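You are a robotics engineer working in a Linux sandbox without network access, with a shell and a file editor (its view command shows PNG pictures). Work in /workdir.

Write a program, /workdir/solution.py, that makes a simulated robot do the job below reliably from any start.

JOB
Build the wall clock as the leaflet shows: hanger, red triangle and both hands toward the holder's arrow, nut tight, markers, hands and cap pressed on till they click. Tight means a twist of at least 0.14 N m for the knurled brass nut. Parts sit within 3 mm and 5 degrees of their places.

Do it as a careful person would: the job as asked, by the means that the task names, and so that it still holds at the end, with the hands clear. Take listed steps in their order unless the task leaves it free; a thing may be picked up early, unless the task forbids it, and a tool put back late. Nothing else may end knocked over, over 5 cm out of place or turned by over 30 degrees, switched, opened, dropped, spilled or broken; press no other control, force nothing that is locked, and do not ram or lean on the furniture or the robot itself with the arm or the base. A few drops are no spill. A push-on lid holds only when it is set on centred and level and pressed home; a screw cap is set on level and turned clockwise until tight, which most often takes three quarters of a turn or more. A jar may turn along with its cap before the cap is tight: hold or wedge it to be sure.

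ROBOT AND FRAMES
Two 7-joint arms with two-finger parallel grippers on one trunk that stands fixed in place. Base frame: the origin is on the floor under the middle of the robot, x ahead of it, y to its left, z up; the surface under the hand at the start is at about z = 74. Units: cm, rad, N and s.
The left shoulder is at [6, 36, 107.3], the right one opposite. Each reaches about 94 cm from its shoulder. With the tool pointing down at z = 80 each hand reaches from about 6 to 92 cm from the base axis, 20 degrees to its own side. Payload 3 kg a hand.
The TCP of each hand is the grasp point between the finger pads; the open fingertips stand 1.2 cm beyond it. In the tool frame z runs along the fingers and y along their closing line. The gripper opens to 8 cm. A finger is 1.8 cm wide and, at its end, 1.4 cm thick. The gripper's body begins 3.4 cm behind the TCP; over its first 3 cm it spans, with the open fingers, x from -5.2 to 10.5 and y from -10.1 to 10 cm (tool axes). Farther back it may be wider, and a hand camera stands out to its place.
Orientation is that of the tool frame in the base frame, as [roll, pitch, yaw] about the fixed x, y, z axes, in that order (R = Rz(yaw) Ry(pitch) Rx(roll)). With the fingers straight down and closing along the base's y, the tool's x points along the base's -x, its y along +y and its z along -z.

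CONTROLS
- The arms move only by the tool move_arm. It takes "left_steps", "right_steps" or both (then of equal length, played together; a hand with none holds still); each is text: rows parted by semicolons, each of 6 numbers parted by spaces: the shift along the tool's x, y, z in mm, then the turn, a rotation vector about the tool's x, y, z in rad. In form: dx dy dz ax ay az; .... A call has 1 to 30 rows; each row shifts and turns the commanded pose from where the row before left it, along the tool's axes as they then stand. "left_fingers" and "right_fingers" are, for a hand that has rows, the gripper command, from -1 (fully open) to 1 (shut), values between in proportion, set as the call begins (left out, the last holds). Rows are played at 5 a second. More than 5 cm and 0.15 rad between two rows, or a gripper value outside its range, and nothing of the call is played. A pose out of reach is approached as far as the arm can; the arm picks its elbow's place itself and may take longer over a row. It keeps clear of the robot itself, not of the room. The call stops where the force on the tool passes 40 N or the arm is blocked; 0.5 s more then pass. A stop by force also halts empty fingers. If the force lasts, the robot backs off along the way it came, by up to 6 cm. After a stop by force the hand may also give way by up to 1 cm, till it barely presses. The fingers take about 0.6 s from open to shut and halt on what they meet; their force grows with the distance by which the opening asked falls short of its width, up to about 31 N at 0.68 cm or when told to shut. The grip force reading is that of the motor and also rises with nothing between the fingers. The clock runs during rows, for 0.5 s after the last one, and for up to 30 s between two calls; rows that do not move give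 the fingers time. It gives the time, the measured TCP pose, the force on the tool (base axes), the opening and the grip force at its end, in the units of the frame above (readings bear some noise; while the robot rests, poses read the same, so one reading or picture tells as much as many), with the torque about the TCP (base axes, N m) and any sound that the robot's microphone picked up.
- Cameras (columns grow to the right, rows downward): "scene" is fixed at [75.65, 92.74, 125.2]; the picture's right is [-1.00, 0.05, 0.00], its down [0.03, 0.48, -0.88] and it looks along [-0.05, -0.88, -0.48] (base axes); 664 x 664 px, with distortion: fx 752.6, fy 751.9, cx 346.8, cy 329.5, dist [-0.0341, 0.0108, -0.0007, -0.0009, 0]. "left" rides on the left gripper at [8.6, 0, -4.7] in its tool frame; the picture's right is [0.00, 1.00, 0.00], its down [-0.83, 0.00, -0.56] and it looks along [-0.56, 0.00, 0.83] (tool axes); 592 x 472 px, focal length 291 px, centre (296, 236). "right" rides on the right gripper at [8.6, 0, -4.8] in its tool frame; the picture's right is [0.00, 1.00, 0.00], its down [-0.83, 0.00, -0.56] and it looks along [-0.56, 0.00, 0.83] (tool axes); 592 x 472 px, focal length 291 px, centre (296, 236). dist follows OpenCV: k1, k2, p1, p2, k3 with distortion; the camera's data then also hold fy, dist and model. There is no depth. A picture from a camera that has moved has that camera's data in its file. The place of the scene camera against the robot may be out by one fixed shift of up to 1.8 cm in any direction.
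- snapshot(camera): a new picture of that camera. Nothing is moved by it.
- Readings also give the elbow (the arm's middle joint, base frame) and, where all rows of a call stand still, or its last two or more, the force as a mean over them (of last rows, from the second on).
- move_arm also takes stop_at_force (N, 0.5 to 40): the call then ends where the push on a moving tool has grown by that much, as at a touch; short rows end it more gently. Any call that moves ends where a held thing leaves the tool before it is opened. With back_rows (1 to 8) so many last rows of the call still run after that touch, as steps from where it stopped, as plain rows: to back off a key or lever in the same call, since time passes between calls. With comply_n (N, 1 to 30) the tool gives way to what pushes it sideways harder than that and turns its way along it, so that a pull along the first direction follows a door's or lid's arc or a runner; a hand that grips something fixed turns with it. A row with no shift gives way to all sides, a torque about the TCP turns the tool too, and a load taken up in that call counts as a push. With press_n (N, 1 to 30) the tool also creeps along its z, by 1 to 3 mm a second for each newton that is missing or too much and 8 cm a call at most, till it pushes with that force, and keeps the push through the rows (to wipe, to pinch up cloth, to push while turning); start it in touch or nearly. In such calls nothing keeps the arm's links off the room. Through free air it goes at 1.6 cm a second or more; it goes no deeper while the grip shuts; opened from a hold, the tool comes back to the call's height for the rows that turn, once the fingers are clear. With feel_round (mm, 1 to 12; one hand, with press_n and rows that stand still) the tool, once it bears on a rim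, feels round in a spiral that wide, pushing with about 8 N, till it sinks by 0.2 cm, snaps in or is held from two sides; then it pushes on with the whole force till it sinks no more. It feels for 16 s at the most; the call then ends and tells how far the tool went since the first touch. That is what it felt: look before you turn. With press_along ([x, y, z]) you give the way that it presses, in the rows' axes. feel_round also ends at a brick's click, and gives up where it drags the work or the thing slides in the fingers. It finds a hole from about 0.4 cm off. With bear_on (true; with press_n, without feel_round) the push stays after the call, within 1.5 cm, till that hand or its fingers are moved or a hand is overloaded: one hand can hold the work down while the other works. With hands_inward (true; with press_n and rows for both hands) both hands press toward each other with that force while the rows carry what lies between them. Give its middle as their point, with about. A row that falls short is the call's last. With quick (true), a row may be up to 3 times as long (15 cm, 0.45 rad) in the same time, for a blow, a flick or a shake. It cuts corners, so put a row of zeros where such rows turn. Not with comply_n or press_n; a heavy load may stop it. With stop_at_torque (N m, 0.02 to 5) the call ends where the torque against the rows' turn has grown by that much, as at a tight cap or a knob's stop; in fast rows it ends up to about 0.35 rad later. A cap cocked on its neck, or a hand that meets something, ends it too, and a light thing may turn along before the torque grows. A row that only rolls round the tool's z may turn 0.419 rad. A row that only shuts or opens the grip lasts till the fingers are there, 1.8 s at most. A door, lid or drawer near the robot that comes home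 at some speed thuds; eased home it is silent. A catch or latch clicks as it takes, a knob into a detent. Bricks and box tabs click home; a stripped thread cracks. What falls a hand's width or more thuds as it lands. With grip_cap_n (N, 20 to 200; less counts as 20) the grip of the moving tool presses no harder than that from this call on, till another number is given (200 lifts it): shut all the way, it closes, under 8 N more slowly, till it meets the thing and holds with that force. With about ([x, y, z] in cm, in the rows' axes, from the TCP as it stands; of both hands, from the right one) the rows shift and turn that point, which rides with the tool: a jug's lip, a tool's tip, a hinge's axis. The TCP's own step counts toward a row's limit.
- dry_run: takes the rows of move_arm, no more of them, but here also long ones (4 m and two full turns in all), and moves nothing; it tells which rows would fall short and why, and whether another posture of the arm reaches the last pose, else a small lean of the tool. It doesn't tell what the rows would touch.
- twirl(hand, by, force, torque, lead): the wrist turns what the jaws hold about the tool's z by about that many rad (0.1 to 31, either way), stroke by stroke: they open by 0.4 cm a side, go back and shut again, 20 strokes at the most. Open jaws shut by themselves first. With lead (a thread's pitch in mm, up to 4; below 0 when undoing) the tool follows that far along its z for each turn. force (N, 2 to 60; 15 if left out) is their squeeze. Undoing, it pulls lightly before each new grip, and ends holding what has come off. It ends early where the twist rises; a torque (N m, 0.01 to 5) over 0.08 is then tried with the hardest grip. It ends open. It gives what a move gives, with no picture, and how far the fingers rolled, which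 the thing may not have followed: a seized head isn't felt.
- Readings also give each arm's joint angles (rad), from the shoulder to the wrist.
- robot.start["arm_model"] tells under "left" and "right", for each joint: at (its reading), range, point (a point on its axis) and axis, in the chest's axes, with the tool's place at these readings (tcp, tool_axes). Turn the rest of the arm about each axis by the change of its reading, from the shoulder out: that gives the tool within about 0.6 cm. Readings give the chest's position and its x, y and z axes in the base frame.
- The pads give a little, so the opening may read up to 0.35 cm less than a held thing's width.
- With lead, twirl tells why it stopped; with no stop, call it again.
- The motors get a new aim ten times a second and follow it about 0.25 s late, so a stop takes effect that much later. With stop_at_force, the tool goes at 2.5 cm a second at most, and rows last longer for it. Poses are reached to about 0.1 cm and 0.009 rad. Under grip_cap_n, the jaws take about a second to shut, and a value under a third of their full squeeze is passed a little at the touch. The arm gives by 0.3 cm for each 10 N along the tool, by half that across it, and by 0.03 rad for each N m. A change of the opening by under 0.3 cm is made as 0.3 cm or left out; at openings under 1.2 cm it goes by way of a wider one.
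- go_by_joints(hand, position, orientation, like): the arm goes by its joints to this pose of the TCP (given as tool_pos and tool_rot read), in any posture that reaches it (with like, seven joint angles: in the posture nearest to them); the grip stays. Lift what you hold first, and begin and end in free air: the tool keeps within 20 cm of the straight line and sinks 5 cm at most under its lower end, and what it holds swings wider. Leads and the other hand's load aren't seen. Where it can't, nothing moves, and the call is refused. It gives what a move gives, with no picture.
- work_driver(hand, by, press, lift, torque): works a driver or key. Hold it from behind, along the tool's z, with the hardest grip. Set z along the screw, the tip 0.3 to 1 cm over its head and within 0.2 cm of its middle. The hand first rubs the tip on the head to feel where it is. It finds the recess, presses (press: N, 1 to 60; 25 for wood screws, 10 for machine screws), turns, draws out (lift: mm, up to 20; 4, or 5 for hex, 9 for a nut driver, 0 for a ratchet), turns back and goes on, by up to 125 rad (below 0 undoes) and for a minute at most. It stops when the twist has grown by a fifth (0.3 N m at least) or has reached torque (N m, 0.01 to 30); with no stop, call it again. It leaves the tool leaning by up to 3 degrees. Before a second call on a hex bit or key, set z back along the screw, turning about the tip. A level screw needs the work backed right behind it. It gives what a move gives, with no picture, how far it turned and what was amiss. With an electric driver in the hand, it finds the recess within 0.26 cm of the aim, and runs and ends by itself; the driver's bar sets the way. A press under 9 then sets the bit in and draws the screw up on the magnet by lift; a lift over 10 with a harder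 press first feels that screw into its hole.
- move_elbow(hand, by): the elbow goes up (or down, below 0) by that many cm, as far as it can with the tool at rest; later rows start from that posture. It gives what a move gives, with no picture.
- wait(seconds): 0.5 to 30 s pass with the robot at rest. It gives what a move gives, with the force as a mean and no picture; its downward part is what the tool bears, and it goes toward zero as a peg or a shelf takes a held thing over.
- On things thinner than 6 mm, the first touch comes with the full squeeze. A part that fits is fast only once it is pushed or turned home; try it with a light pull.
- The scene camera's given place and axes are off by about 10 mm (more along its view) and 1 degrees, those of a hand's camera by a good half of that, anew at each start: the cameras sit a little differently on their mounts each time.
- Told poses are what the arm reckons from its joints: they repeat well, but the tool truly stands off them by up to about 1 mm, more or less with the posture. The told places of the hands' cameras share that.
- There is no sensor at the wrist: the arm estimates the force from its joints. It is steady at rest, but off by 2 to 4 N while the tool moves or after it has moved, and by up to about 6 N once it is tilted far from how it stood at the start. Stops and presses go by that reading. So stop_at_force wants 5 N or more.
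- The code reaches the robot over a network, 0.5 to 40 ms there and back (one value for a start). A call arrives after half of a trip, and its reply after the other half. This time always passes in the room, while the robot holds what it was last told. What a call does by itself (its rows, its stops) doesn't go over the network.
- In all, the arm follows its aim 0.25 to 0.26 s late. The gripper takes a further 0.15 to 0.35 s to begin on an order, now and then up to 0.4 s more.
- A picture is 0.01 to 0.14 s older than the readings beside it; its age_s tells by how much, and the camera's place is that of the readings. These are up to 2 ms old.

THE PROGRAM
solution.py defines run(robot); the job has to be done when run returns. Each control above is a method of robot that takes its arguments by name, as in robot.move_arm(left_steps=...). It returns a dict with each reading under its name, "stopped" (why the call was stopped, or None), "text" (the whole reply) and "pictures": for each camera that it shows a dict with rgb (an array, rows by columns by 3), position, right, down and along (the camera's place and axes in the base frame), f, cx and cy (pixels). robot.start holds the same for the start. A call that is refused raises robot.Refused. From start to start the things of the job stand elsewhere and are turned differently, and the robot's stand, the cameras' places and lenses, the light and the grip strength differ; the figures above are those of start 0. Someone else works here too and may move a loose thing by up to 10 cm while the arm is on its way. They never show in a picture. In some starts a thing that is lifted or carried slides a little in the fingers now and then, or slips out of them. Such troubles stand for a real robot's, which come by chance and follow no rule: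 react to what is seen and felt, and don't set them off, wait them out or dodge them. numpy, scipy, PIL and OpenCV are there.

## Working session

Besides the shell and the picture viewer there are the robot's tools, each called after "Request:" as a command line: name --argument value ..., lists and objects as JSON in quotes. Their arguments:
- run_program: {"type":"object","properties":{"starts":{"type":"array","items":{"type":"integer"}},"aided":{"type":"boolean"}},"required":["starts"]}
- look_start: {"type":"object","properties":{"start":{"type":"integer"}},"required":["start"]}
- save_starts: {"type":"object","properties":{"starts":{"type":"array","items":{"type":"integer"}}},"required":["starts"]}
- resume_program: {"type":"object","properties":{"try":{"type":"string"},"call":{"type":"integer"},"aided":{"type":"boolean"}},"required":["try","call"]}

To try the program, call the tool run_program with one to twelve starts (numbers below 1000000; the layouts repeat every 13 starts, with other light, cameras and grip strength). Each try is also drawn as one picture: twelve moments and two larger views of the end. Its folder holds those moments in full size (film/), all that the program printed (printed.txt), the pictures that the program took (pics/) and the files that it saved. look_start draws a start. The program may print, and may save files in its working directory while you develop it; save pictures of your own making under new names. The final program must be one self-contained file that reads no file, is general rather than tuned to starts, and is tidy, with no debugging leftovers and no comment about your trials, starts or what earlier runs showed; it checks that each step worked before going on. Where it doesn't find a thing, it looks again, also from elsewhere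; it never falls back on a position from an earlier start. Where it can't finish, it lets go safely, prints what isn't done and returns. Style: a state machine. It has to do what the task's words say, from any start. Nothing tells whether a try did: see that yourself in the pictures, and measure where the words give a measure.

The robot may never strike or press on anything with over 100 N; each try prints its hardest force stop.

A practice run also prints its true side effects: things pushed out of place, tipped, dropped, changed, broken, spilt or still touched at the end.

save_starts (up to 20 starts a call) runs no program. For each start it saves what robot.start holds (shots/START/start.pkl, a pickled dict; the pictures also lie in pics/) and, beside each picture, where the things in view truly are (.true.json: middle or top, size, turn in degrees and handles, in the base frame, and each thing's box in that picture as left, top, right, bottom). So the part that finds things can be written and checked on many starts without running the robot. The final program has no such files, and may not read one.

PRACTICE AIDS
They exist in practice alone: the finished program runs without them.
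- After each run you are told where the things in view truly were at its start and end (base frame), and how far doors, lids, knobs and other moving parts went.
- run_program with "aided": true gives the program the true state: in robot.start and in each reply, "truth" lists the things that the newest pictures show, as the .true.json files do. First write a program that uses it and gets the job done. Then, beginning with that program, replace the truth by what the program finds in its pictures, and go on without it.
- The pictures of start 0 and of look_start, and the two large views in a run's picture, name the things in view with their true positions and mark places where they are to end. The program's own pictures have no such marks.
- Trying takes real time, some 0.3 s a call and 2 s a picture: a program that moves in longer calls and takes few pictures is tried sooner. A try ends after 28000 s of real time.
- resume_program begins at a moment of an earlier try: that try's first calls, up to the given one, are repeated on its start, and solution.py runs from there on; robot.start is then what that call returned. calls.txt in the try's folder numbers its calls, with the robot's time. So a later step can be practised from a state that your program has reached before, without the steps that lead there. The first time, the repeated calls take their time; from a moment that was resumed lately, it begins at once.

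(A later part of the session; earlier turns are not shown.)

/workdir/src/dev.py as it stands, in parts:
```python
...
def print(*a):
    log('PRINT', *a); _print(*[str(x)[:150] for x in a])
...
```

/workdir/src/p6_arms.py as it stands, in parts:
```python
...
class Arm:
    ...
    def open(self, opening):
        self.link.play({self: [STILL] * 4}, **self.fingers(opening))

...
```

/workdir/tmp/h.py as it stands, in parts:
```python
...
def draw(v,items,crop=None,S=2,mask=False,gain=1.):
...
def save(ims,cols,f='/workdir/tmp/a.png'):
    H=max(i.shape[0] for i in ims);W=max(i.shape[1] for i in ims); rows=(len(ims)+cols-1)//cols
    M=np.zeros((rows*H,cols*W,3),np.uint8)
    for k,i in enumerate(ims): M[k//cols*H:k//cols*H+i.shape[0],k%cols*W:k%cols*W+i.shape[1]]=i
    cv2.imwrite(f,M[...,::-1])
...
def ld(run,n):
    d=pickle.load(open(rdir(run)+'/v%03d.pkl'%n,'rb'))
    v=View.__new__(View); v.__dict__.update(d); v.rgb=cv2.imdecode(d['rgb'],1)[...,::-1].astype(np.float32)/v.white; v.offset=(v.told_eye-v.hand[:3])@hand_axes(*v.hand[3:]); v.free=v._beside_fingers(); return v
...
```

```bash
cd /workdir && sed -n 125,270p runs/067_start47/log.txt | cut -c1-200; ls runs/067_start47 runs/067_start47/film
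```

```text
   MOVED clock movement [74.2, 15.1, 78.3] -89.0 0
   #83 l 13 [75.65 16.98 13.55] F [-0.1 -1.6  1.3] tz -0.09 op 8.02 0.0 left=-1.0
   LOOK v032 left [75.65 16.98 13.54 34.21 -0.   -0.21]
   FIT check_movement [31, 32] [73.03 15.2   0.9   0.24 -0.07  1.  ] d [ 0.05  0.05 -0.01  0.24 -0.07  0.85] 0.93 T movement [74.2, 15.1, 78.3] -89.0 0
STATE find_part red spacer call 84 t 152.5
   #85 l 19 [58.94 65.88 24.22] F [-0.1 -1.1  0.9] tz -0.02 op 8.02 0.1
   #86 dry_run every row is in reach
   GRASP right [84.07 -6.47  2.46 27.45 20.05 -0.  ] lean after 0.35 w 2.8 4.1 [0. 0. 2.] cpu 1.9
STATE pick_part red spacer call 86 t 158.8
   #87 r 21 [84.25 -6.66  7.57] F [ 0.   0.2 -0.2] tz -0.05 op 4.1 0.0 right=-0.02
   LOOK v033 right [84.23 -6.47  7.58 27.27 19.88  0.38]
   FIT pick_part [33] [ 84.07  -6.48   1.63   0.     0.   267.45] d [ 0.01 -0.01 -0.01  0.    0.    0.  ] 0.94 T spacer [84.1, -6.6, 75.8] -93.0 0
   #89 r 5 [84.13 -6.79  4.37] F [0.  0.2 0.2] tz 0.02 op 4.1 0.0
   LOOK v034 right [84.11 -6.6   4.38 27.44 20.11  0.03]
   FIT pick_part [33, 34] [ 84.06  -6.47   1.63   0.     0.   267.45] d [-0.02  0.01  0.    0.    0.    0.  ] 0.95 T spacer [84.1, -6.6, 75.8] -93.0 0
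   #91 r 6 [84.07 -6.57  2.49] F [-1.1  0.8  0.2] tz 0.12 op 4.1 0.0 stop_at_force=12
      err [-0.    0.09  0.04 -0.01  0.06  0.03]
   #92 r 8 [84.07 -6.58  2.51] F [-1.1  1.2  0.3] tz 0.12 op 2.51 3.7 grip_cap_n=200 right=0.4
   #93 r 4 [84.05 -6.62  4.49] F [ 0.1  1.  -0.9] tz 0.06 op 2.51 4.0
STATE carry_part red spacer call 93 t 171.1
   #94 dry_run every row is in reach
   #95 r 20 [73.13 15.1  10.45] F [0.  0.4 0.7] tz -0.07 op 2.51 4.1
   LOOK v035 right [73.11 15.29 10.46 37.41 20.   -0.21]
   MOVED red rubber spacer [72.9, 14.9, 83.8] -74.0 2
   MEAS [35] [ 72.84  15.01   9.59  -1.72  -1.91 -82.66] d [-0.24 -0.25  0.   -1.47 -1.87  0.  ] 0.86 T spacer [72.9, 14.9, 83.8] -74.0 2
   FIT sight [35] [73.01 15.17  0.9   0.    0.    0.82] d [-0.02 -0.03  0.    0.    0.   -0.18] 0.94 T spacer [72.9, 14.9, 83.8] -74.0 2
   #97 r 4 [73.33 15.27  8.86] F [-0.8  0.5 -0.4] tz 0.07 op 2.51 3.9
      err [ 0.03  0.01 -0.1  -0.07 -0.04  0.09]
   LOOK v036 right [73.31 15.46  8.87 37.3  19.48  0.09]
   MOVED red rubber spacer [73.0, 15.0, 82.2] -74.0 2
   MEAS [36] [ 73.04  15.19   8.    -1.81  -1.33 -82.67] d [0.01 0.01 0.   0.   0.   0.  ] 0.92 T spacer [73.0, 15.0, 82.2] -74.0 2
   FIT sight [36] [73.03 15.21  0.9   0.    0.    0.68] d [ 0.02  0.04  0.    0.    0.   -0.15] 0.75 T spacer [73.0, 15.0, 82.2] -74.0 2
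   #99 r 3 [73.36 15.21  8.81] F [-0.5  0.7  0.5] tz 0.03 op 2.51 3.7
      err [ 0.04 -0.08  0.1  -0.07  0.08 -0.03]
STATE fit_part red spacer call 99 t 178.2
   #100 r 30 [73.35 15.26  5.25] F [-0.8  0.9 -0.1] tz 0.09 op 2.58 6.5 stop_at_force=6
   #101 r 9 [73.39 15.27  4.36] F [0.1 0.4 1.4] tz 0.05 op 2.58 7.4 stop_at_force=6
      err [ 0.03  0.06  0.    0.    0.   -0.06]
   #102 r 4 [73.37 15.27  4.37] F [-1.5 -0.7  3.9] tz 0.02 op 3.69 0.1 right=0.08
   #103 r 6 [73.25 15.22 11.5 ] F [-0.4  0.3 -0.2] tz -0.15 op 3.69 0.0
STATE check_part red spacer call 103 t 190.5
   LOOK v037 right [73.23 15.41 11.51 37.3  19.6  -0.03]
   MOVED red rubber spacer [73.1, 15.0, 77.1] -74.0 0
   FIT sight [37] [73.08 15.19  0.9   0.    0.    0.64] d [ 0.05 -0.02  0.    0.    0.   -0.04] 0.94 T spacer [73.1, 15.0, 77.1] -74.0 0
   SCAN find_on_seat [37] [73.14 15.25  3.05  0.    0.    0.15] 0.59 T spacer [73.1, 15.0, 77.1] -74.0 0
   FIT find_on_seat [37] [73.15 15.22  3.02 -0.07 -0.16  0.15] d [ 0.01 -0.03 -0.03 -0.07 -0.16  0.  ] 0.82 T spacer [73.1, 15.0, 77.1] -74.0 0
STATE lift_dial dial call 104 t 190.5
   #105 r 26 [ 59.   -66.18  24.09] F [ 0.1  0.6 -0.4] tz 0.07 op 3.69 0.1
   #106 l 13 [59.53 33.94 35.14] F [-1.1 -0.5  2.2] tz 0.17 op 8.02 0.0 left=-1.0
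   LOOK v038 left [59.53 33.94 35.13 -0.23 34.26  0.49]
   FIT find_dial [38] [65.93 41.73  7.04  0.05  0.18 -8.51] d [ 0.    0.01  0.04  0.05  0.18 -1.01] 0.90 T dial [66.0, 41.6, 80.5] -99.0 0
   #108 l 14 [62.91 37.26 22.23] F [ 0.6 -1.8  3.6] tz -0.06 op 8.02 0.2 Q [-1.8 -0.8  1.8  2.1  0.3  0.9 -1.7]
   LOOK v039 left [62.91 37.26 22.22 90.01 34.09  0.21]
   FIT sight_dial [39] [65.92 41.74  7.06  0.05  0.09 -8.48] d [-0.01  0.01  0.02 -0.   -0.08  0.03] 0.97 T dial [66.0, 41.6, 80.5] -99.0 0
   #110 go_by_joints (None, 'left', array([-0.6,  0.3,  0.1,  1.9, -0. ,  0.9, -2.1]))
   #111 l 5 [59.04 65.96 24.07] F [ 1.6 -0.9  0.7] tz 0.06 op 8.02 0.1
   #112 r 30 [60.56 33.1   9.79] F [-0.4 -0.8  1.3] tz 0.06 op 1.25 0.0 right=0.68
   LOOK v040 right [60.54 33.29  9.8  58.5  40.22 -0.21]
   FIT sight_dial [40] [65.92 41.78  7.09  0.05 -0.15 -8.55] d [-0.03  0.    0.03  0.   -0.24 -0.07] 0.99 T dial [66.0, 41.6, 80.5] -99.0 0
   #114 r 12 [60.66 33.    4.62] F [-0.8  0.8  1.1] tz 0.17 op 1.25 0.0 stop_at_force=12
      err [ 0.02 -0.05 -0.06  0.46  0.   -0.09]
   #115 l 25 [72.87 50.83 11.02] F [ 0.9 -0.4  0.3] tz 0.13 op 3.99 0.1 left=0.0
   #116 l 9 [72.93 50.85  7.08] F [-0.2 -0.9  1.9] tz 0.21 op 3.99 0.2 stop_at_force=12
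      err [-0.01  0.    0.01  0.14 -0.11 -0.32]
   #117 l 9 [71.68 49.36  7.1 ] F [ 0.8 -0.5  1.1] tz -0.05 op 3.99 0.1
      err [-0.08  0.04  0.03  0.08 -0.11  0.21]
   #118 l 3 [72.62 50.34  7.08] F [-0.6 -1.4 -0.3] tz -0.07 op 3.99 0.0
   #119 l 9 [71.17 50.4   9.64] F [0.9 0.4 0.1] tz 0.07 op 8.02 0.1 left=-1.0
   LOOK v041 left [ 71.17  50.4    9.63 238.3   31.63  -0.21]
   MOVED blue resin dial [62.6, 36.5, 77.6] -101.0 20
   FIT sight_dial [41] [64.43 41.22  7.02 -4.31  2.48 -9.13] d [-0.24  0.12 -0.04 -4.36  2.39 -0.64] 0.10 
PRINT dial: the dial does not lie level where it should
STATE recover dial call 120 t 232.3
   #121 l 7 [72.16 51.98 16.68] F [ 0.5 -0.1 -1. ] tz 0.16 op 8.02 0.1
   #122 r 7 [59.47 31.08 11.32] F [-1.5  0.   0.6] tz 0.01 op 1.25 0.1
STATE lift_dial dial call 122 t 236.2
   #123 r 30 [ 58.76 -66.22  23.98] F [-0.4 -0.3  0.2] tz -0.02 op 1.25 0.1
   #124 l 30 [61.65 37.   32.08] F [-2.  -0.9  1.6] tz -0.12 op 8.02 0.0 left=-1.0
   #125 l 9 [59.49 33.93 35.28] F [-0.6  0.4  2.4] tz -0.06 op 8.02 0.0 left=-1.0
   LOOK v042 left [59.49 33.93 35.27  0.   34.38 -0.09]
   FIT find_dial [42] [62.81 36.2   6.18 -0.18 -0.02 -8.24] d [-0.08  0.24 -0.82 -0.18 -0.02 -0.74] 0.45 T dial [62.6, 36.5, 77.6] -101.0 20
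   #127 go_by_joints (None, 'left', array([ 0.6, -0.1, -0.8,  2.3,  0.2,  0.3, -3.5]))
   #128 l 5 [65.44 45.93 35.18] F [-1.2  0.2  1.1] tz 0.07 op 8.02 0.0 left=-1.0
   LOOK v043 left [65.44 45.93 35.17  0.11 34.49  0.38]
   FIT find_dial [43] [62.27 36.24  6.86 -0.55  0.06 -6.25] d [-0.04  0.02 -0.14 -0.55  0.06 -0.25] 0.31 T dial [62.6, 36.5, 77.6] -101.0 20
   #130 go_by_joints (None, 'left', array([ 0.6, -0. , -0.4,  2.3, -0.4,  0.4, -2.6]))
   #131 l 5 [65.46 21.97 35.31] F [-2.4 -0.8  1.3] tz 0.01 op 8.02 0.0 left=-1.0
   LOOK v044 left [65.46 21.97 35.3   0.23 34.32  0.09]
   FIT find_dial [44] [ 62.27  35.96   6.7    1.23  -0.16 -11.63] d [-0.16  0.07 -0.3   1.23 -0.16 -1.13] 0.53 T dial [62.6, 36.5, 77.6] -101.0 20
   #133 l 14 [59.25 31.43 21.92] F [ 1.1 -2.1  2.4] tz -0.02 op 8.02 0.2
   LOOK v045 left [59.25 31.43 21.91 90.18 33.98 -0.32]
   FIT sight_dial [45] [ 62.49  36.47   4.18  16.2  -10.99 -11.72] d [  0.3    0.34  -2.52  14.97 -10.83  -0.08] 0.96 T dial [62.6, 36.5, 77.6] -101.0 20
PRINT dial: the dial does not lie level where it should
STATE recover dial call 134 t 261.8
STATE lift_dial dial call 134 t 261.8
   #135 l 18 [59.51 33.92 35.19] F [-0.8 -0.3  0.5] tz 0.08 op 8.02 0.1 left=-1.0
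   LOOK v046 left [59.51 33.92 35.18 -0.29 34.32  0.09]
   FIT find_dial [46] [62.56 35.78  6.93  0.48  0.32 -8.82] d [ 0.13 -0.03 -0.07  0.48  0.32 -1.32] 0.39 T dial [62.6, 36.5, 77.6] -101.0 20
   #137 go_by_joints (None, 'left', array([ 0.6, -0.1, -0.8,  2.3,  0.1,  0.3, -3.4]))
   #138 l 5 [65.49 46.   35.17] F [-1.9  0.6  0.7] tz -0.03 op 8.02 0.2 left=-1.0
   LOOK v047 left [65.49 46.   35.16  0.11 34.38  0.03]
   FIT find_dial [47] [ 65.02  41.1    7.14  -0.18   0.25 -58.86] d [ 0.09  0.23  0.14 -0.18  0.25 -0.36] 0.21 
   #140 go_by_joints (None, 'left', array([ 0.7, -0. , -0.5,  2.3, -0.4,  0.4, -2.6]))
   #141 l 5 [65.42 21.95 35.29] F [-2.3  1.1  1.6] tz -0.14 op 8.02 0.0 left=-1.0
   LOOK v048 left [65.42 21.95 35.28  0.29 34.26 -0.02]
   FIT find_dial [48] [ 62.3   35.94   6.7    1.26  -0.21 -11.55] d [-0.15  0.13 -0.3   1.26 -0.21 -1.05] 0.52 T dial [62.6, 36.5, 77.6] -101.0 20
   #143 l 14 [59.41 31.47 21.87] F [ 1.6 -1.2  3.5] tz 0.03 op 8.02 0.1
   LOOK v049 left [59.41 31.47 21.86 90.07 34.38 -0.09]
   FIT sight_dial [49] [ 62.49  36.44   4.2   16.19 -11.   -11.74] d [  0.27   0.42  -2.5   14.94 -10.79  -0.19] 0.95 T dial [62.6, 36.5, 77.6] -101.0 20
PRINT dial: the dial does not lie level where it should
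STATE recover dial call 144 t 276.4
STATE lift_dial dial call 144 t 276.4
   #145 l 18 [59.39 34.02 35.23] F [-1.1  0.1  1.3] tz 0.01 op 8.02 0.1 left=-1.0
   LOOK v050 left [59.39 34.02 35.22 -0.11 34.89 -0.21]
   FIT find_dial [50] [ 62.35  36.08   6.35   0.1    0.13 -11.06] d [-0.02  0.22 -0.65  0.1   0.13 -2.06] 0.47 T dial [62.6, 36.5, 77.6] -101.0 20
   #147 go_by_joints (None, 'left', array([ 0.6, -0.1, -0.8,  2.3,  0.1,  0.3, -3.4]))
   #148 l 5 [65.45 45.96 35.27] F [-1.9 -0.2  0.9] tz 0.2 op 8.02 0.1 left=-1.0
   LOOK v051 left [65.45 45.96 35.26 -0.11 34.38  0.38]
   FIT find_dial [51] [62.38 36.15  6.65 -0.34  0.15 -6.77] d [-0.18 -0.05 -0.35 -0.34  0.15 -0.77] 0.30 T dial [62.6, 36.5, 77.6] -101.0 20
   #150 go_by_joints (None, 'left', array([ 0.7, -0. , -0.5,  2.3, -0.4,  0.3, -2.6]))
   #151 l 5 [65.5  22.06 35.33] F [-1.6  0.7  1.9] tz 0.05 op 8.02 0.1 left=-1.0
   LOOK v052 left [65.5  22.06 35.32  0.11 34.26 -0.21]
   FIT find_dial [52] [ 62.3   35.99   6.61   1.14  -0.11 -11.57] d [-0.1   0.08 -0.39  1.14 -0.11 -1.07] 0.49 T dial [62.6, 36.5, 77.6] -101.0 20
PRINT dial: the dial is not in sight on its stand
STATE recover dial call 152 t 287.5
STATE lift_dial dial call 152 t 287.5
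   #153 go_by_joints (None, 'left', array([ 0.6, -0.3, -0.6,  2.5, -0.5,  0.3, -2.7]))
   #154 l 5 [59.45 33.93 35.27] F [-0.9 -0.8  1.2] tz 0.13 op 8.02 0.1 left=-1.0
   LOOK v053 left [59.45 33.93 35.26  0.   34.49 -0.03]
   FIT find_dial [53] [62.49 35.9   6.78  0.36  0.1  -9.24] d [ 0.07  0.02 -0.22  0.36  0.1  -1.74] 0.40 T dial [62.6, 36.5, 77.6] -101.0 20
   #156 go_by_joints (None, 'left', array([ 0.6, -0.1, -0.8,  2.3,  0.2,  0.3, -3.5]))
   #157 l 5 [65.45 45.98 35.27] F [-1.2  0.1  2.3] tz -0.08 op 8.02 0.0 left=-1.0
   LOOK v054 left [65.45 45.98 35.26  0.29 34.09  0.09]
   FIT find_dial [54] [ 64.36  39.18   6.88   0.14  -0.26 -40.93] d [-0.14 -0.01 -0.12  0.14 -0.26  1.07] 0.28 
   #159 go_by_joints (None, 'left', array([ 0.7, -0. , -0.5,  2.3, -0.4,  0.4, -2.6]))
   #160 l 5 [65.46 21.99 35.3 ] F [-1.4 -0.2  0.9] tz 0.05 op 8.02 0.0 left=-1.0
   LOOK v055 left [65.46 21.99 35.29  0.23 34.21 -0.21]
   FIT find_dial [55] [ 62.31  35.92   6.72   1.25  -0.17 -11.59] d [-0.14  0.06 -0.28  1.25 -0.17 -1.09] 0.54 T dial [62.6, 36.5, 77.6] -101.0 20
   #162 l 14 [59.37 31.53 21.96] F [ 0.4 -1.6  1.9] tz -0.11 op 8.02 0.1
   LOOK v056 left [59.37 31.53 21.95 89.78 34.72 -0.09]
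   FIT sight_dial [56] [ 62.5   36.45   4.17  16.17 -10.96 -11.74] d [  0.27   0.45  -2.55  14.92 -10.79  -0.15] 0.96 T dial [62.6, 36.5, 77.6] -101.0 20
PRINT dial: the dial does not lie level where it should
STATE recover dial call 163 t 300.6
STATE lift_dial dial call 163 t 300.6
   #164 l 18 [59.37 34.03 35.27] F [-2.2 -0.6  0.6] tz -0.02 op 8.02 0.0 left=-1.0
   LOOK v057 left [59.37 34.03 35.26  0.17 34.78 -0.49]
runs/067_start47:
calls.txt
film
film.png
fits.pkl
log.txt
pics
printed.txt
solution.py
state0000.pkl
state0049.pkl
state0051.pkl
state0064.pkl
state0071.pkl
state0077.pkl
state0080.pkl
state0084.pkl
state0086.pkl
state0093.pkl
state0099.pkl
state0103.pkl
state0104.pkl
state0120.pkl
state0122.pkl
state0134.pkl
state0144.pkl
state0152.pkl
state0163.pkl
state0173.pkl
state0183.pkl
state0193.pkl
state0203.pkl
state0213.pkl
state0217.pkl
state0221.pkl
state0225.pkl
state0235.pkl
state0245.pkl
state0255.pkl
state0265.pkl
state0275.pkl
state0285.pkl
state0295.pkl
state0299.pkl
state0309.pkl
state0319.pkl
state0329.pkl
state0339.pkl
v001.pkl
v002.pkl
v003.pkl
v004.pkl
v005.pkl
v006.pkl
v007.pkl
v008.pkl
v009.pkl
v010.pkl
v011.pkl
v012.pkl
v013.pkl
v014.pkl
v015.pkl
v016.pkl
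v017.pkl
v018.pkl
v019.pkl
v020.pkl
v021.pkl
v022.pkl
v023.pkl
v024.pkl
v025.pkl
v026.pkl
v027.pkl
v028.pkl
v029.pkl
v030.pkl
v031.pkl
v032.pkl
v033.pkl
v034.pkl
v035.pkl
v036.pkl
v037.pkl
v038.pkl
v039.pkl
v040.pkl
v041.pkl
v042.pkl
v043.pkl
v044.pkl
v045.pkl
v046.pkl
v047.pkl
v048.pkl
v049.pkl
v050.pkl
v051.pkl
v052.pkl
v053.pkl
v054.pkl
v055.pkl
v056.pkl
v057.pkl
v058.pkl
v059.pkl
v060.pkl
v061.pkl
v062.pkl
v063.pkl
v064.pkl
v065.pkl
v066.pkl
v067.pkl
v068.pkl
v069.pkl
v070.pkl
v071.pkl
v072.pkl
v073.pkl
v074.pkl
v075.pkl
v076.pkl
v077.pkl
v078.pkl
v079.pkl
v080.pkl
v081.pkl
v082.pkl
v083.pkl
v084.pkl
v085.pkl
v086.pkl
v087.pkl
v088.pkl
v089.pkl
v090.pkl
v091.pkl
v092.pkl
v093.pkl
v094.pkl
v095.pkl
v096.pkl
v097.pkl
v098.pkl
v099.pkl
v100.pkl
v101.pkl
v102.pkl
v103.pkl
v104.pkl
v105.pkl
v106.pkl
v107.pkl
v108.pkl
v109.pkl
v110.pkl
v111.pkl
v112.pkl
v113.pkl
v114.pkl
v115.pkl
v116.pkl
v117.pkl
v118.pkl
v119.pkl
v120.pkl
v121.pkl
v122.pkl
v123.pkl
v124.pkl
v125.pkl
v126.pkl
v127.pkl
v128.pkl

runs/067_start47/film:
00_0s.png
01_29s.png
02_56s.png
03_81s.png
04_112s.png
05_144s.png
06_187s.png
07_243s.png
08_305s.png
09_381s.png
10_475s.png
11_567s.png
```

```bash
cd /workdir && cat tmp/h.py && python - <<'E'
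exec(open('tmp/h.py').read())
import numpy as np, cv2
from PIL import Image
ims=[]
for n in (39,40,41,45):
    v=ld('67.47',n)
    print(type(v), [k for k in vars(v)])
    break
E
ls runs/067_start47/pics | sed -n 36,48p; sed -n '/^def dial_grasp/,/^$/p' src/p7*.py; grep -n "SEATED_LINES\|DIAL_STAND\b.*=\|STAND" src/p[1-7]*.py
```

```text
import glob,pickle,sys,time,types
import numpy as np, cv2
np.set_printoptions(precision=3,suppress=True,linewidth=170)
NF=globals().get('NF',9)
SRC=''.join(open(f).read() for f in sorted(glob.glob('/workdir/src/p*.py'))[:NF])
exec(compile(SRC,'clock','exec'))
def old(f,white=None,mount=np.zeros(6)):
    d=pickle.load(open(f,'rb')); h=d['cam']; L=d['last']
    if white is None: white=table_colour(d['pic']['rgb'])
    v=View(d['pic'],None,L[h+'_opening'],white,mount); v.truth={t['name']:t for t in d.get('truth',[])}; v.white=white; v.d=d
    return v
def draw(v,items,crop=None,S=2,mask=False,gain=1.):
    im=np.clip(v.rgb*130*gain,0,255)
    if mask: im=im*(0.6+.4*v.free[...,None])+[0,60,0]*(1-v.free[...,None])
    im=cv2.resize(im.astype(np.uint8),None,fx=S,fy=S,interpolation=cv2.INTER_CUBIC)
    for sh,p in items:
        _,px,_=visible_outline(v,sh,p)
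        for q in px: cv2.circle(im,tuple(np.round(((q+.5)*S-.5)*4).astype(int)),4,(0,255,0),-1,cv2.LINE_AA,2)
    if crop is not None:
        c=(v.project(crop[0][:3])*S).astype(int); r=int(crop[1]*S); im=cv2.copyMakeBorder(im,2000,2000,2000,2000,0)[2000+c[1]-r:2000+c[1]+r,2000+c[0]-r:2000+c[0]+r]
    return im
def save(ims,cols,f='/workdir/tmp/a.png'):
    H=max(i.shape[0] for i in ims);W=max(i.shape[1] for i in ims); rows=(len(ims)+cols-1)//cols
    M=np.zeros((rows*H,cols*W,3),np.uint8)
    for k,i in enumerate(ims): M[k//cols*H:k//cols*H+i.shape[0],k%cols*W:k%cols*W+i.shape[1]]=i
    cv2.imwrite(f,M[...,::-1])
def rdir(run):
    a=str(run).split('.'); return sorted(glob.glob('/workdir/runs/%03d_%s'%(int(a[0]),'start'+a[1] if a[1:] else '*')))[0]
def ld(run,n):
    d=pickle.load(open(rdir(run)+'/v%03d.pkl'%n,'rb'))
    v=View.__new__(View); v.__dict__.update(d); v.rgb=cv2.imdecode(d['rgb'],1)[...,::-1].astype(np.float32)/v.white; v.offset=(v.told_eye-v.hand[:3])@hand_axes(*v.hand[3:]); v.free=v._beside_fingers(); return v
def fits(run):
    out=[]
    for ns,who,sd,p in pickle.load(open(rdir(run)+'/fits.pkl','rb')):
        s=Shape(); s.__dict__.update(sd); out.append((ns,who,s,p))
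    return out
def deg(p): return np.r_[p[:3],np.degrees(p[3:])]
def pfit(views,make,par,pose,spread,pspread,reach=(3,2,1.5,1.5),frozen=False):
    """fit shape parameters as well"""
    par=np.array(par,float); pose=np.array(pose,float); sp=np.r_[spread,pspread]; lo=sp>0; x0=np.r_[pose,par]; x=x0.copy()
    for r in reach:
        S=[]; sh=make(*x[6:])
        for v in views:
            axes=thing_axes(x[:6]); eye=(v.eye-x[:3])@axes
            pts,tan=sh.outline(eye); px,n=v.across(on(x[:6],pts),tan@axes.T); ok=v.sees(px)
            e,f=v.edges(px,n,r,sh.tint); S.append((v,eye,ok&f,e,n,len(pts)))
        def res(c):
            x[lo]=x0[lo]+c*sp[lo]; sh=make(*x[6:]); o=[]
            for v,eye,ok,e,n,L in S:
                pts,_=sh.outline(eye)
                o.append(((v.project(on(x[:6],pts))-e)*n).sum(1)[ok] if len(pts)==L else np.zeros(ok.sum()))
            return np.r_[softened(np.concatenate(o),0.7),c]
        R=least_squares(res,(x-x0)[lo]/sp[lo]); m=res(R.x)
    return x[:6],x[6:],np.sqrt((m**2).mean()),len(m)
def state(run,call=None,view=None):
    """the pickled job at a call (or the last one before a view was taken)"""
    import io,re
    if view is not None:
        for l in open(rdir(run)+'/log.txt'):
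            m=re.match(r'STATE.* call (\d+)',l)
            if m: call=int(m[1])
            if 'LOOK v%03d'%view in l: break
    class U(pickle.Unpickler):
        def persistent_load(s,i):
            if i[0]=='part': return [p for p in globals().values() if isinstance(p,(Part,Tray)) and p.name==i[1]][0]
            return State[i[1]] if i[0]=='state' else globals()[i[1]]
    return U(open(rdir(run)+'/state%04d.pkl'%call,'rb')).load()[2]
<class '__main__.View'> ['rgb', 'white', 'hand', 'opening', 'focal', 'centre', 'told_eye', 'told_axes', 'offset', 'eye', 'axes', 'n', 'truth', 'free']
047_right.png
049_right.json
049_right.png
052_right.json
052_right.png
054_right.json
054_right.png
057_right.json
057_right.png
059_right.json
059_right.png
062_right.json
062_right.png
def dial_grasp(arms, dial, turn):
    """How far to push the dial toward the right hand first, and the cradle that takes it there."""
    toward = -heading(arms[1].outward(dial))
    for push in np.r_[0, np.arange(0.6, 6.7, 0.2)]:
        for lean in (Cradle.LEAN, 0.62, 0.7, 0.76, 0.82, 0.87):
            cradles = [Cradle(arms, dial[:3] + push * toward, line, lean) for line in np.arange(0.5, bearing(-toward) + 0.6, 0.02)]
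            cradles = [cradle for cradle in cradles
                       if all(arm.stretch(cradle.pose(arm, up=up)) <= FULL_STRETCH for arm in arms for up in (0, 3))]
            if cradles:
                return push * toward, min(cradles, key=lambda cradle: abs(cradle.line + turn - SEATED_LINES.mean()))
    raise Trouble("the dial is out of reach")

src/p3_kit.py:38:DIAL_RADIUS, DIAL_THICK, STAND_RADIUS = 9.5, 1.0, 4.2
src/p3_kit.py:39:DIAL_STAND, DIAL_SEAT = 7.0, 4.3                          # its face, on the stand and in place
src/p7_plan.py:117:            solids += [pillar(self.dial, DIAL_RADIUS, 0, -DIAL_THICK), pillar(self.stand, STAND_RADIUS, -DIAL_THICK, -DIAL_STAND)]
src/p7_plan.py:184:SEATED_LINES = np.radians([62, 69])       # of the cradle at the holder: in reach, clear of its posts
src/p7_plan.py:377:                return push * toward, min(cradles, key=lambda cradle: abs(cradle.line + turn - SEATED_LINES.mean()))
```

```bash
cd /workdir && cat src/p7*.py
```

```text
# ------------------------------------------------------------------------ what is on the table

def prism(pose, size, top, bottom=0.0, rounding=0.0):
    """An upright solid: x, y, yaw, half length, half width, corner radius, bottom and top."""
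    return [pose[0], pose[1], pose[5], size[0] / 2, size[1] / 2, rounding, pose[2] + bottom, pose[2] + top]


def pillar(place, radius, top, bottom=0.0):
    return prism(level(place), (2 * radius, 2 * radius), top, bottom, radius)


def part_solids(part, pose):
    solids = [pillar(pose, part.radius, SHAFT_TIP if part.body else part.height)]
    if part.blade:
        solids.append(prism(level(on(pose, (part.blade / 2, 0, 0)), pose[5]), (part.blade, 1.0), 0.25))
    if part.body:
        solids.append(prism(pose, (2 * part.body, 2 * part.body), MOVEMENT_TOP))
    return solids


class Room:
    """Solids that stand on the table."""

    def __init__(self, solids):
        self.solids = np.array([prism(np.zeros(6), (999, 999), 0, -9), *solids])
        self.bottoms, self.tops = self.solids[:, 6], self.solids[:, 7]

    def aside(self, points):
        """How far each point lies from each solid, as seen from above."""
        x, y, yaw, length, width, rounding = self.solids.T[:6]
        dx, dy = points[:, :1] - x, points[:, 1:2] - y
        along = np.abs(dx * np.cos(yaw) + dy * np.sin(yaw)) - length + rounding
        across = np.abs(dy * np.cos(yaw) - dx * np.sin(yaw)) - width + rounding
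        return beyond(along, across) - rounding

    def clearance(self, balls):
        z = balls[:, 2:3]
        return (beyond(self.aside(balls), np.maximum(self.bottoms - z, z - self.tops)) - balls[:, 3:]).min()

    def dip(self, balls):
        """How far some balls that reach into the ground must rise to be clear of it."""
        lift = 0.0
        for _ in range(4):
            clearance = self.clearance(balls + [0, 0, lift, 0])
            if clearance >= 0 or lift > 1.4:
                break
            lift += 0.01 - clearance
        return lift

    def headroom(self, balls, margin):
        """How far some balls must rise to pass over everything near them."""
        near = self.aside(balls) < balls[:, 3:] + margin
        return (np.where(near, self.tops, 0).max(1) + margin + balls[:, 3] - balls[:, 2]).max()

    def tallest(self, place, reach):
        return self.tops[self.aside(np.array([place]))[0] < reach].max()

    def floors(self, place, reach):
        """The heights of the broad surfaces within reach of a place."""
        aside = self.aside(np.array([place]))[0]
        buried = max(self.tops[(aside < -reach) & (self.bottoms < 1)])
        broad = (aside < reach) & (self.solids[:, 3:5].min(1) > 2) & (self.tops >= buried)
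        return np.unique(self.tops[broad].round(1))

    def hover(self, part, pose):
        """How far a part lies over the nearest floor, or under it; a pin may be in a hole."""
        lows = [on(pose, part.hull)[:, 2].min(), *([pose[2]] if tilt_of(pose) < 0.2 else [])]
        return min((low - floor for low in lows for floor in self.floors(pose, part.extent)), key=abs)

    def bodies(self, floor):
        """The corners of the solids that rise above a floor."""
        ring = circle(1.0)[:, :2]
        for x, y, yaw, length, width, rounding, bottom, top in self.solids[self.tops > floor + 0.3]:
            outline = np.sign(ring.round(6)) * [length - rounding, width - rounding] + (rounding + 0.1) * ring
            yield np.vstack([on(level((x, y, z), yaw), np.c_[outline, 0 * ring[:, 0]]) for z in (max(bottom, floor), top)])


def beyond(a, b):
    """The signed distance from a corner, given those from its two sides."""
    return np.hypot(np.maximum(a, 0), np.maximum(b, 0)) + np.minimum(np.maximum(a, b), 0)


class Bench:
    """The poses of the things as they were last seen."""

    def __init__(self):
        self.holder = self.stand = self.dial = None
        self.movement = None              # once it is in its pocket
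        self.dial_on = False
        self.trays = {}
        self.stock = {}                   # by kind, the parts that wait to be picked
        self.fitted = []                  # (part, hole) of what is on the dial

    @property
    def filled(self):
        return [hole for _, hole in self.fitted if hole is not None]

    def seat(self, part, hole=None):
        """Where a part is to end."""
        if self.dial_on:
            place = on(self.dial, np.zeros(3) if hole is None else HOLES[hole]) + (part.seat - DIAL_SEAT) * UP
            return level(place, self.holder[5] + wrap(self.dial[5] - self.holder[5]) / 2)
        foot = on(self.holder, POCKET) if self.movement is None else self.movement[:3]
        return level(foot + (part.seat - POCKET_FLOOR) * UP, self.holder[5])

    def dial_turn(self):
        """The turn that the dial still needs.  The nut will take up the pocket's play clockwise."""
        return wrap(self.holder[5] - 0.6 * POCKET_PLAY - self.dial[5])

    def room(self, without=None):
        pocket = level(on(self.holder, POCKET), self.holder[5])
        solids = [prism(self.holder, HOLDER_SIZE, 0, -HOLDER_TOP), prism(moved(pocket, up=-POCKET_FLOOR), CLAMPS, 0.25),
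                  *(pillar(place - POCKET_FLOOR * UP, 0.5, 0.5) for place in on(self.holder, SCREWS)),
                  prism(pocket, (POCKET_WIDTH,) * 2, POCKET_WALL - POCKET_FLOOR),
                  *(pillar(place, 0.65, POST_TOP - POCKET_FLOOR) for place in on(self.holder, POSTS))]
        if self.dial is not None:
            solids += [pillar(self.dial, DIAL_RADIUS, 0, -DIAL_THICK), pillar(self.stand, STAND_RADIUS, -DIAL_THICK, -DIAL_STAND)]
        for tray, pose in self.trays.items():
            solids += [prism(pose, tray.size, 0, -tray.top)]
            solids += [prism(level(on(pose, bar), pose[5]), BAR, 0, -bar[2]) for bar in tray.bars]
        parts = [(part, pose) for part, poses in self.stock.items() for pose in poses if pose is not without]
        parts += [(part, self.seat(part, hole)) for part, hole in self.fitted]
        parts += [] if self.movement is None else [(MOVEMENT, self.movement)]
        return Room(solids + [solid for part, pose in parts for solid in part_solids(part, pose)])

    def sight(self, view):
        """Measures the topmost of holder, movement and dial, and returns whether it is seen in place."""
        if self.dial_on:
            name, shape, z, spread = "dial", dial_shape(self.filled), DIAL_SEAT, (0.3, 0.3, 0.1, 0.003, 0.003, 0.05)
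        elif self.movement is not None:
            name, shape, z, spread = "movement", IN_POCKET, POCKET_FLOOR, (0.3, 0.3, 0.01, 0, 0, 0.05)
        else:
            name, shape, z, spread = "holder", HOLDER, HOLDER_TOP, (0.1, 0.1, 0.05, 0, 0, 0)
        before = getattr(self, name)
        pose, support = fit([view], shape, level((*before[:2], z), before[5]), spread, ROUGH)
        seen = support > (0.45 if gap(pose, before) < 0.2 else 0.7)
        if seen:
            setattr(self, name, pose)
        return seen

    def take_stock(self, view, tray):
        """Notes where a tray and its parts are, and returns whether it is seen."""
        found = find_stock(view, tray, view.middle(tray.top), 30)
        if found is not None:
            self.trays[tray] = found[0]
            self.stock.update(found[1])
        return found is not None

    def strays(self, views, part, place, radius, fine=False):
        """How a part may lie loose near a place: (pose, score) for each ground and tilt, the likeliest first."""
        room, found = self.room(), []
        lookalikes = [on(self.dial, HOLES[k] + circle(1.25 if k in GOLD_HOLES else 0.7)) for k in range(12)]
        if part.colour in ("white", "steel"):
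            tab = np.array([(x, y, 0.25 - POCKET_FLOOR) for x, y in rectangle(2.7, 2.7)])
            lookalikes += [on(self.holder, screw + tab) for screw in SCREWS]
        extent = 2.0 if part.pointer and not fine else None
        for floor in room.floors(place, radius):
            poses = resting_poses(part, np.r_[place[:2], floor], fine)
            ledge = part.flat and any(floor + 0.3 < top < floor + 1.6 for top in room.floors(place, radius))
            for over in (0, 1.3) if ledge else (0,):      # it may lie behind a low edge, or lean on it
                blind = [view.without([*room.bodies(floor + over), *lookalikes]) for view in views]
                found += [(pose, score) for pose, score in rank(blind, part, poses, radius, extent)
                          if score > 0.1 and floor in room.floors(pose, part.extent)]
        kinds = {}
        for pose, score in sorted(found, key=lambda stray: -stray[1]):
            kinds.setdefault((round(pose[2], 1), round(tilt_of(pose), 1)), (pose, score))
        return list(kinds.values())

    def suspects(self, view, part, spot):
        """The places round a spot where a part seems to lie, the likeliest first."""
        tiles = [spot + (x, y, 0) for x, y in product((-9, -3, 3, 9), repeat=2)]
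        found = [stray for tile in tiles for stray in self.strays([view], part, tile, 3.3)[:1]]
        places = [pose for pose, score in sorted(found, key=lambda stray: -stray[1]) if score > 0.2]
        return [place for k, place in enumerate(places) if all(gap(place, other) > 1.5 for other in places[:k])]


# ----------------------------------------------------------------------------------- planning

SPINS = np.arange(-12, 12) * np.pi / 12
PART_LEAN = 0.35                          # shows the held part and its seat well
SEAT_LEANS = (-0.25, 1.25)
TABLE_LEANS = np.linspace(-0.55, 0.84, 9)
SPARE_PLACES = [np.array([x, y, 0.0]) for x in range(63, 85, 3) for y in range(-42, 49, 3)]
SEATED_LINES = np.radians([62, 69])       # of the cradle at the holder: in reach, clear of its posts


@dataclass
class Grasp:
    hold: Hold
    pose: np.ndarray                      # the part's
    hand: np.ndarray
    way: np.ndarray                       # from there to where the hand comes from and leaves
    opening: float
    grazing: bool                         # the fingertips go down to the ground


def pinches(part, pose):
    """Ways to take a part between the pads: cost, the hand's pose, and the width there."""
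    if tilt_of(pose) > 0.25 and not part.blade:
        pose = np.r_[pose[:5], bearing(pose[3:5]) - np.pi / 2]
    axes, upright = thing_axes(pose), tilt_of(pose) < 0.25 or part.body
    waist = part.height / 2 + (part.height / 2 - 0.45 * min(part.bite, part.height)) * np.sign(axes[2, 2] + 0.5)
    for spin in SPINS if abs(axes[2, 2]) > 0.9 else np.arange(-36, 36) * np.pi / 36:
        for lean in PART_LEAN + np.arange(-45, 45) * 0.07:
            own = axes @ hand_axes(spin, lean)
            over_blade = part.blade and abs(np.sin(spin)) > 0.2
            if own[2, 2] > -0.35 or abs(own[2, 1]) > 0.45 or over_blade and abs(lean) > 1.0:
                continue
            if upright and abs(lean) < 0.65 or over_blade or part.body:
                place = on(pose, (part.height - part.bite + tip_depth(lean)) * UP)
            else:
                place = on(pose, waist * UP) - 0.55 * own[:, 2]
            if (on(pose, (part.blade, 0, 0)) - place) @ own[:, 2] < -2.9:      # it would meet the gripper's body
                continue
            cost = abs(lean - PART_LEAN * (not part.body)) + 2 * abs(own[2, 1])
            cost += 0.1 * abs(abs(spin) - np.pi / 4) * bool(part.pointer)
            yield cost, np.r_[place, attitude(own)], 2 * part.radius
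    if abs(axes[2, 2]) < 0.3:             # on its side it can also be taken end to end, or by its blade
        spots = [(4, (0, 0, (part.height - part.pin) / 2), part.height + part.pin)]
        spots += [(6, (share * part.blade, 0, 0.1), 0.1) for share in (0.45, 0.75) if part.pointer]
        for (cost, spot, width), side, lean, aside in product(spots, (-1, 1), TABLE_LEANS, (0, -0.45, 0.45)):
            hand = hand_pose(on(pose, spot), bearing(axes[:, 2]) + side * np.pi / 2, lean, (aside, 0, 0.55))
            yield cost + abs(lean) + abs(aside), hand, width


def grasps(room, arms, part, pose, enough=np.inf):
    """The pinches that an arm reaches and that touch nothing else, the best first."""
    found = []
    for cost, hand, width in pinches(part, pose):
        own = hand_axes(*hand[3:])
        for extra, slack, way in ((0, 1.3, 2 * UP), (0.2, 0.6, 2 * UP), (0.5, 0.6, -4 * own[:, 2])):
            balls = hand_balls(hand, width + slack)
            lift = room.dip(balls[FINGERTIPS])
            grazing = bool(room.clearance(balls[FINGERTIPS] - [0, 0, 0.1, 0]) < 0)
            passing = np.vstack([balls + np.r_[shift + lift * UP, 0] for shift in (0, way / 2, way, way + 3 * UP)]
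                                + [hand_balls(moved(hand, up=lift + 0.05), width)[FINGERTIPS]])
            if lift < 0.55 + 0.8 * part.flat * np.sin(tilt_of(pose)) and room.clearance(passing) >= 0:
                if grazing and part.flat:         # it takes the pads' very ends, or their corners, right at its middle
                    cost = 6 * min(abs(hand[4]), 0.1 + abs(abs(hand[4]) - 0.6))
                cost += 3 * max(0, 0.25 - room.clearance(passing + [0, 0, 0.25, 0]))
                for arm in arms:
                    wound = arm.wound(moved(hand, up=lift))
                    if arm.reaches(wound) and arm.reaches(moved(wound, way, up=3)):
                        grasp = Grasp(Hold(arm, part, width, wound, pose), pose, wound, way, width + slack, grazing)
                        twist = arm.sign * (wound[3] - arm.outward(wound)) - np.pi / 2 * bool(part.body)
                        found.append((cost + extra + lift + 0.03 * abs(twist) + 0.1 * arms.index(arm), grasp))
                break
        if len(found) >= enough:
            break
    return [grasp for _, grasp in sorted(found, key=lambda choice: choice[0])]


def placements(room, hold, seats):
    """The holes, and poses of the hand, that would set a held part on."""
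    arm, part = hold.arm, hold.part
    hidden = part.pointer and abs(hold.spin) > 1.15       # its blade, by the fingers
    if SEAT_LEANS[0] < hold.lean < SEAT_LEANS[1] and abs(hold.axes[1, 2]) < 0.3 and not hidden:
        for turn, (hole, seat) in product(sorted(SPINS, key=abs)[:1 if part.blade else None], seats.items()):
            hand = hold.hand_for(moved(seat, up=part.sink[1]), arm.outward(seat) + turn)
            if arm.reaches(hand) and room.clearance(hand_balls(hand, hold.width + 0.9)) >= 0:
                yield hole, hand


def repeats(hand, tried):
    """How often a pose of the hand was tried before."""
    return sum(gap(hand, other) < 1 and abs(wrap(hand[3] - other[3])) < 0.6 for other in tried)


def choose_grasp(room, arms, part, pose, seats, tried):
    """A grasp that leads to a seat or, failing that, one with which the part can be laid down better, if any."""
    choices = sorted(grasps(room, arms, part, pose), key=lambda grasp: repeats(grasp.hand, tried))
    direct = ((grasp, hand) for grasp in choices for _, hand in islice(placements(room, grasp.hold, seats), 1))
    for grasp, hand in islice(direct, 12):
        if grasp.hold.arm.could_go(moved(grasp.hand, up=8), grasp.hand, moved(hand, up=4), hand):
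            return grasp
    for grasp in choices[:24]:
        if grasp.hold.arm.could_go(moved(grasp.hand, up=8), grasp.hand):
            return grasp
    return None


def passable(room, arm, stations):
    """Whether a hand with shut fingers has room, and its arm the reach, for some poses."""
    return all(arm.reaches(at) and room.clearance(hand_balls(at, 0)) >= 0 for at in stations) \
        and arm.could_go(moved(stations[0], up=4), stations[0], stations[-1])


def choose_drag(room, arms, part, pose):
    """For a part that can't be pinched: an arm, its pose with the shut fingers on the part, and a shift into the open."""
    hull = on(pose, part.hull)
    body = hull[part.hull[:, 0] < part.radius + 0.1]
    top = body[body[:, 2] > body[:, 2].max() - 0.1].mean(0)
    under = (room.aside(np.array([top]))[0] < 0) & (room.tops < top[2])       # it may lean on a low edge
    floor = max(hull[:, 2].min(), room.tops[under].max())
    walls, options = room.tops > floor + 0.15, []
    for length, way in product((2.0, 4.0, 7.0), SPINS[::2]):
        shift = length * heading(way)
        spaces = np.array([room.aside(hull + share * shift)[:, walls].min(0) for share in np.linspace(0, 1, 9)])
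        ground = room.tops[(room.aside(np.array([top + shift]))[0] < -1) & ~walls].max()
        if np.all(spaces > np.minimum(spaces[0], 0) - 0.05) and ground > floor - 0.15:
            pinchable = bool(grasps(room, arms, part, moved(pose, shift), 1))
            options.append((min(room.aside(body + shift)[:, walls].min(), 3) - 0.1 * length + 5 * pinchable, shift))
    for _, shift in sorted(options, key=lambda option: -option[0]):
        for lean, turn, arm in product((0, 0.3, 0.55, 0.8), sorted(SPINS[::2], key=abs), arms):
            hand = arm.wound(hand_pose(top + 0.4 * UP, arm.outward(top) + turn, lean, (-0.5 * bool(lean), 0, 0.8)))
            stations = [moved(hand, share * shift, up) for share in (0, 0.5, 1) for up in (0.05, 1.5, 4)]
            if passable(room, arm, stations):
                return arm, hand, shift
    raise Trouble(f"the {part.name} can't be reached")


def choose_shove(room, arms, part, pose):
    """For a clock hand on edge: an arm, its pose beside the hub, and the shift that tips it upright, if there is room."""
    axis = thing_axes(pose)[:, 2]
    if part.pointer and abs(axis[2]) < 0.5:
        shift = -2.4 * heading(bearing(axis))
        start = on(pose, part.height * UP) - 0.5 * shift + (0.3 + tip_depth(0)) * UP
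        for arm, turn in product(arms, (0, np.pi)):
            hand = arm.wound(hand_pose(start, bearing(axis) + turn))
            stations = [moved(hand, share * shift, up) for share in (0, 0.5, 1) for up in (0, 1.5, 4)]
            if passable(room, arm, stations):
                return arm, hand, shift
    return None


def resting_place(room, hold, attempt):
    """The hand's pose that lays a held part on free table: as upright as it will stay, and easy to take again."""
    arm, part, now, options = hold.arm, hold.part, hold.arm.pose, []
    steady = part.rests[1] if part.pin else 0.0           # set on its pin, a marker would topple and roll
    crowding = [(room.tallest(place, part.extent + 4), room.tallest(place, 12)) for place in SPARE_PLACES]
    free = [(place, far) for place, (near, far) in zip(SPARE_PLACES, crowding) if near < 0.1]
    leans = [*TABLE_LEANS, *np.clip([hold.lean - steady, hold.lean + steady], *TABLE_LEANS[[0, -1]])]
    for lean, roll in product(leans, (0, -0.35, 0.35)):
        axes = hand_axes(0, lean, roll) @ hold.axes
        tilt, low = np.arccos(np.clip(axes[2, 2], -1, 1)), (part.hull @ axes[2]).min()
        for (place, crowd), azimuth in product(free, now[3] + SPINS[::3]):
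            top = azimuth + bearing(axes[:, 2])
            astray = abs(wrap(top - arm.outward(place) - arm.sign * (1.6, 0.5, 3.3)[attempt % 3]))
            cost = 3 * abs(tilt - steady) + abs(roll) + 0.05 * abs(azimuth - now[3]) + 0.5 * np.sin(tilt) * astray
            cost += 0.05 * crowd + 0.01 * gap(place, now) + 0.05 * max(0, gap(place, arm.shoulder) - 64)
            options.append((cost, place - low * UP, azimuth, lean, roll, top if tilt > 0.6 else None))
    for _, place, azimuth, lean, roll, top in sorted(options, key=lambda option: option[0]):
        if top is not None and room.tallest(place + 8 * heading(top), 6) > 0.1:      # the next grasp's camera goes there
            continue
        hand = arm.wound(hand_pose(place, azimuth, lean, hold.place, roll))
        balls = hand_balls(hand, hold.width + 1.3)
        lift = room.dip(balls[FINGERTIPS])
        if lift < 0.35 and room.clearance(balls + [0, 0, lift, 0]) >= 0 and arm.reaches(hand) \
                and arm.could_go(moved(hand, up=4), hand):
            return moved(hand, up=lift)
    raise Trouble(f"there is no place to lay the {part.name} down")


def low_route(room, hold, goal):
    """A way that carries a held part low, so that it would not fall far."""
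    way = hold.arm.route(hold.arm.pose, goal, 1.8)
    heights = []
    for hand in way:
        pose, extent = hold.pose_at(hand), hold.part.extent + 0.5
        low = on(pose, hold.part.hull)[:, 2].min()
        balls = np.vstack([hand_balls(hand, hold.width), [*pose[:2], low + extent, extent]])
        heights.append(hand[2] + max(room.headroom(balls, 1.0), 3.0 - low))
    way[:, 2] = maximum_filter1d(heights, 3)
    way[-1, 2] = max(way[-1, 2], goal[2])
    return [*way, goal]


def dial_grasp(arms, dial, turn):
    """How far to push the dial toward the right hand first, and the cradle that takes it there."""
    toward = -heading(arms[1].outward(dial))
    for push in np.r_[0, np.arange(0.6, 6.7, 0.2)]:
        for lean in (Cradle.LEAN, 0.62, 0.7, 0.76, 0.82, 0.87):
            cradles = [Cradle(arms, dial[:3] + push * toward, line, lean) for line in np.arange(0.5, bearing(-toward) + 0.6, 0.02)]
            cradles = [cradle for cradle in cradles
                       if all(arm.stretch(cradle.pose(arm, up=up)) <= FULL_STRETCH for arm in arms for up in (0, 3))]
            if cradles:
                return push * toward, min(cradles, key=lambda cradle: abs(cradle.line + turn - SEATED_LINES.mean()))
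    raise Trouble("the dial is out of reach")
```

```bash
cd /workdir && python - <<'E'
exec(open('tmp/h.py').read())
ims=[draw(ld('67.47',n),[],S=1) for n in (39,40,41,45)]
save(ims,2)
E
grep -n "l .*stop_at_force=12" runs/0[56]*/log.txt | grep "op 3.99\|op 4.0" | grep " 7\.[01]" | cut -c1-150 | head -40
```

```text
runs/051_start29/log.txt:210:   #133 l 5 [75.54  7.03  2.49] F [-2.2  0.  -0.5] tz 0.02 op 4.08 0.1 stop_at_force=12
runs/057_start33/log.txt:237:   #138 l 9 [75.19 54.76  7.04] F [ 0.8 -0.8  0.7] tz 0.14 op 4.0 0.0 stop_at_force=12
runs/062_start37/log.txt:414:   #237 l 9 [72.43 55.76  7.04] F [-0.6 -1.2  2.1] tz 0.07 op 3.99 0.3 stop_at_force=12
runs/062_start41/log.txt:196:   #120 l 10 [73.8  54.03  7.04] F [-0.9 -1.5  0.2] tz 0.01 op 4.0 0.1 stop_at_force=12
runs/067_start46/log.txt:178:   #116 l 9 [75.36 54.68  7.06] F [3.2 0.2 0.9] tz 0.13 op 4.0 0.1 stop_at_force=12
runs/067_start47/log.txt:187:   #116 l 9 [72.93 50.85  7.08] F [-0.2 -0.9  1.9] tz 0.21 op 3.99 0.2 stop_at_force=12
runs/067_start49/log.txt:188:   #117 l 10 [73.19 56.66  7.05] F [ 0.3 -1.   0. ] tz -0.21 op 3.99 0.0 stop_at_force=12
runs/067_start50/log.txt:186:   #122 l 9 [72.5  55.75  7.05] F [ 1.9 -0.8  0. ] tz 0.17 op 4.0 0.0 stop_at_force=12
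runs/067_start54/log.txt:189:   #118 l 9 [73.83 53.78  7.06] F [-0.2  0.5 -0.9] tz 0.31 op 4.0 0.0 stop_at_force=12
```

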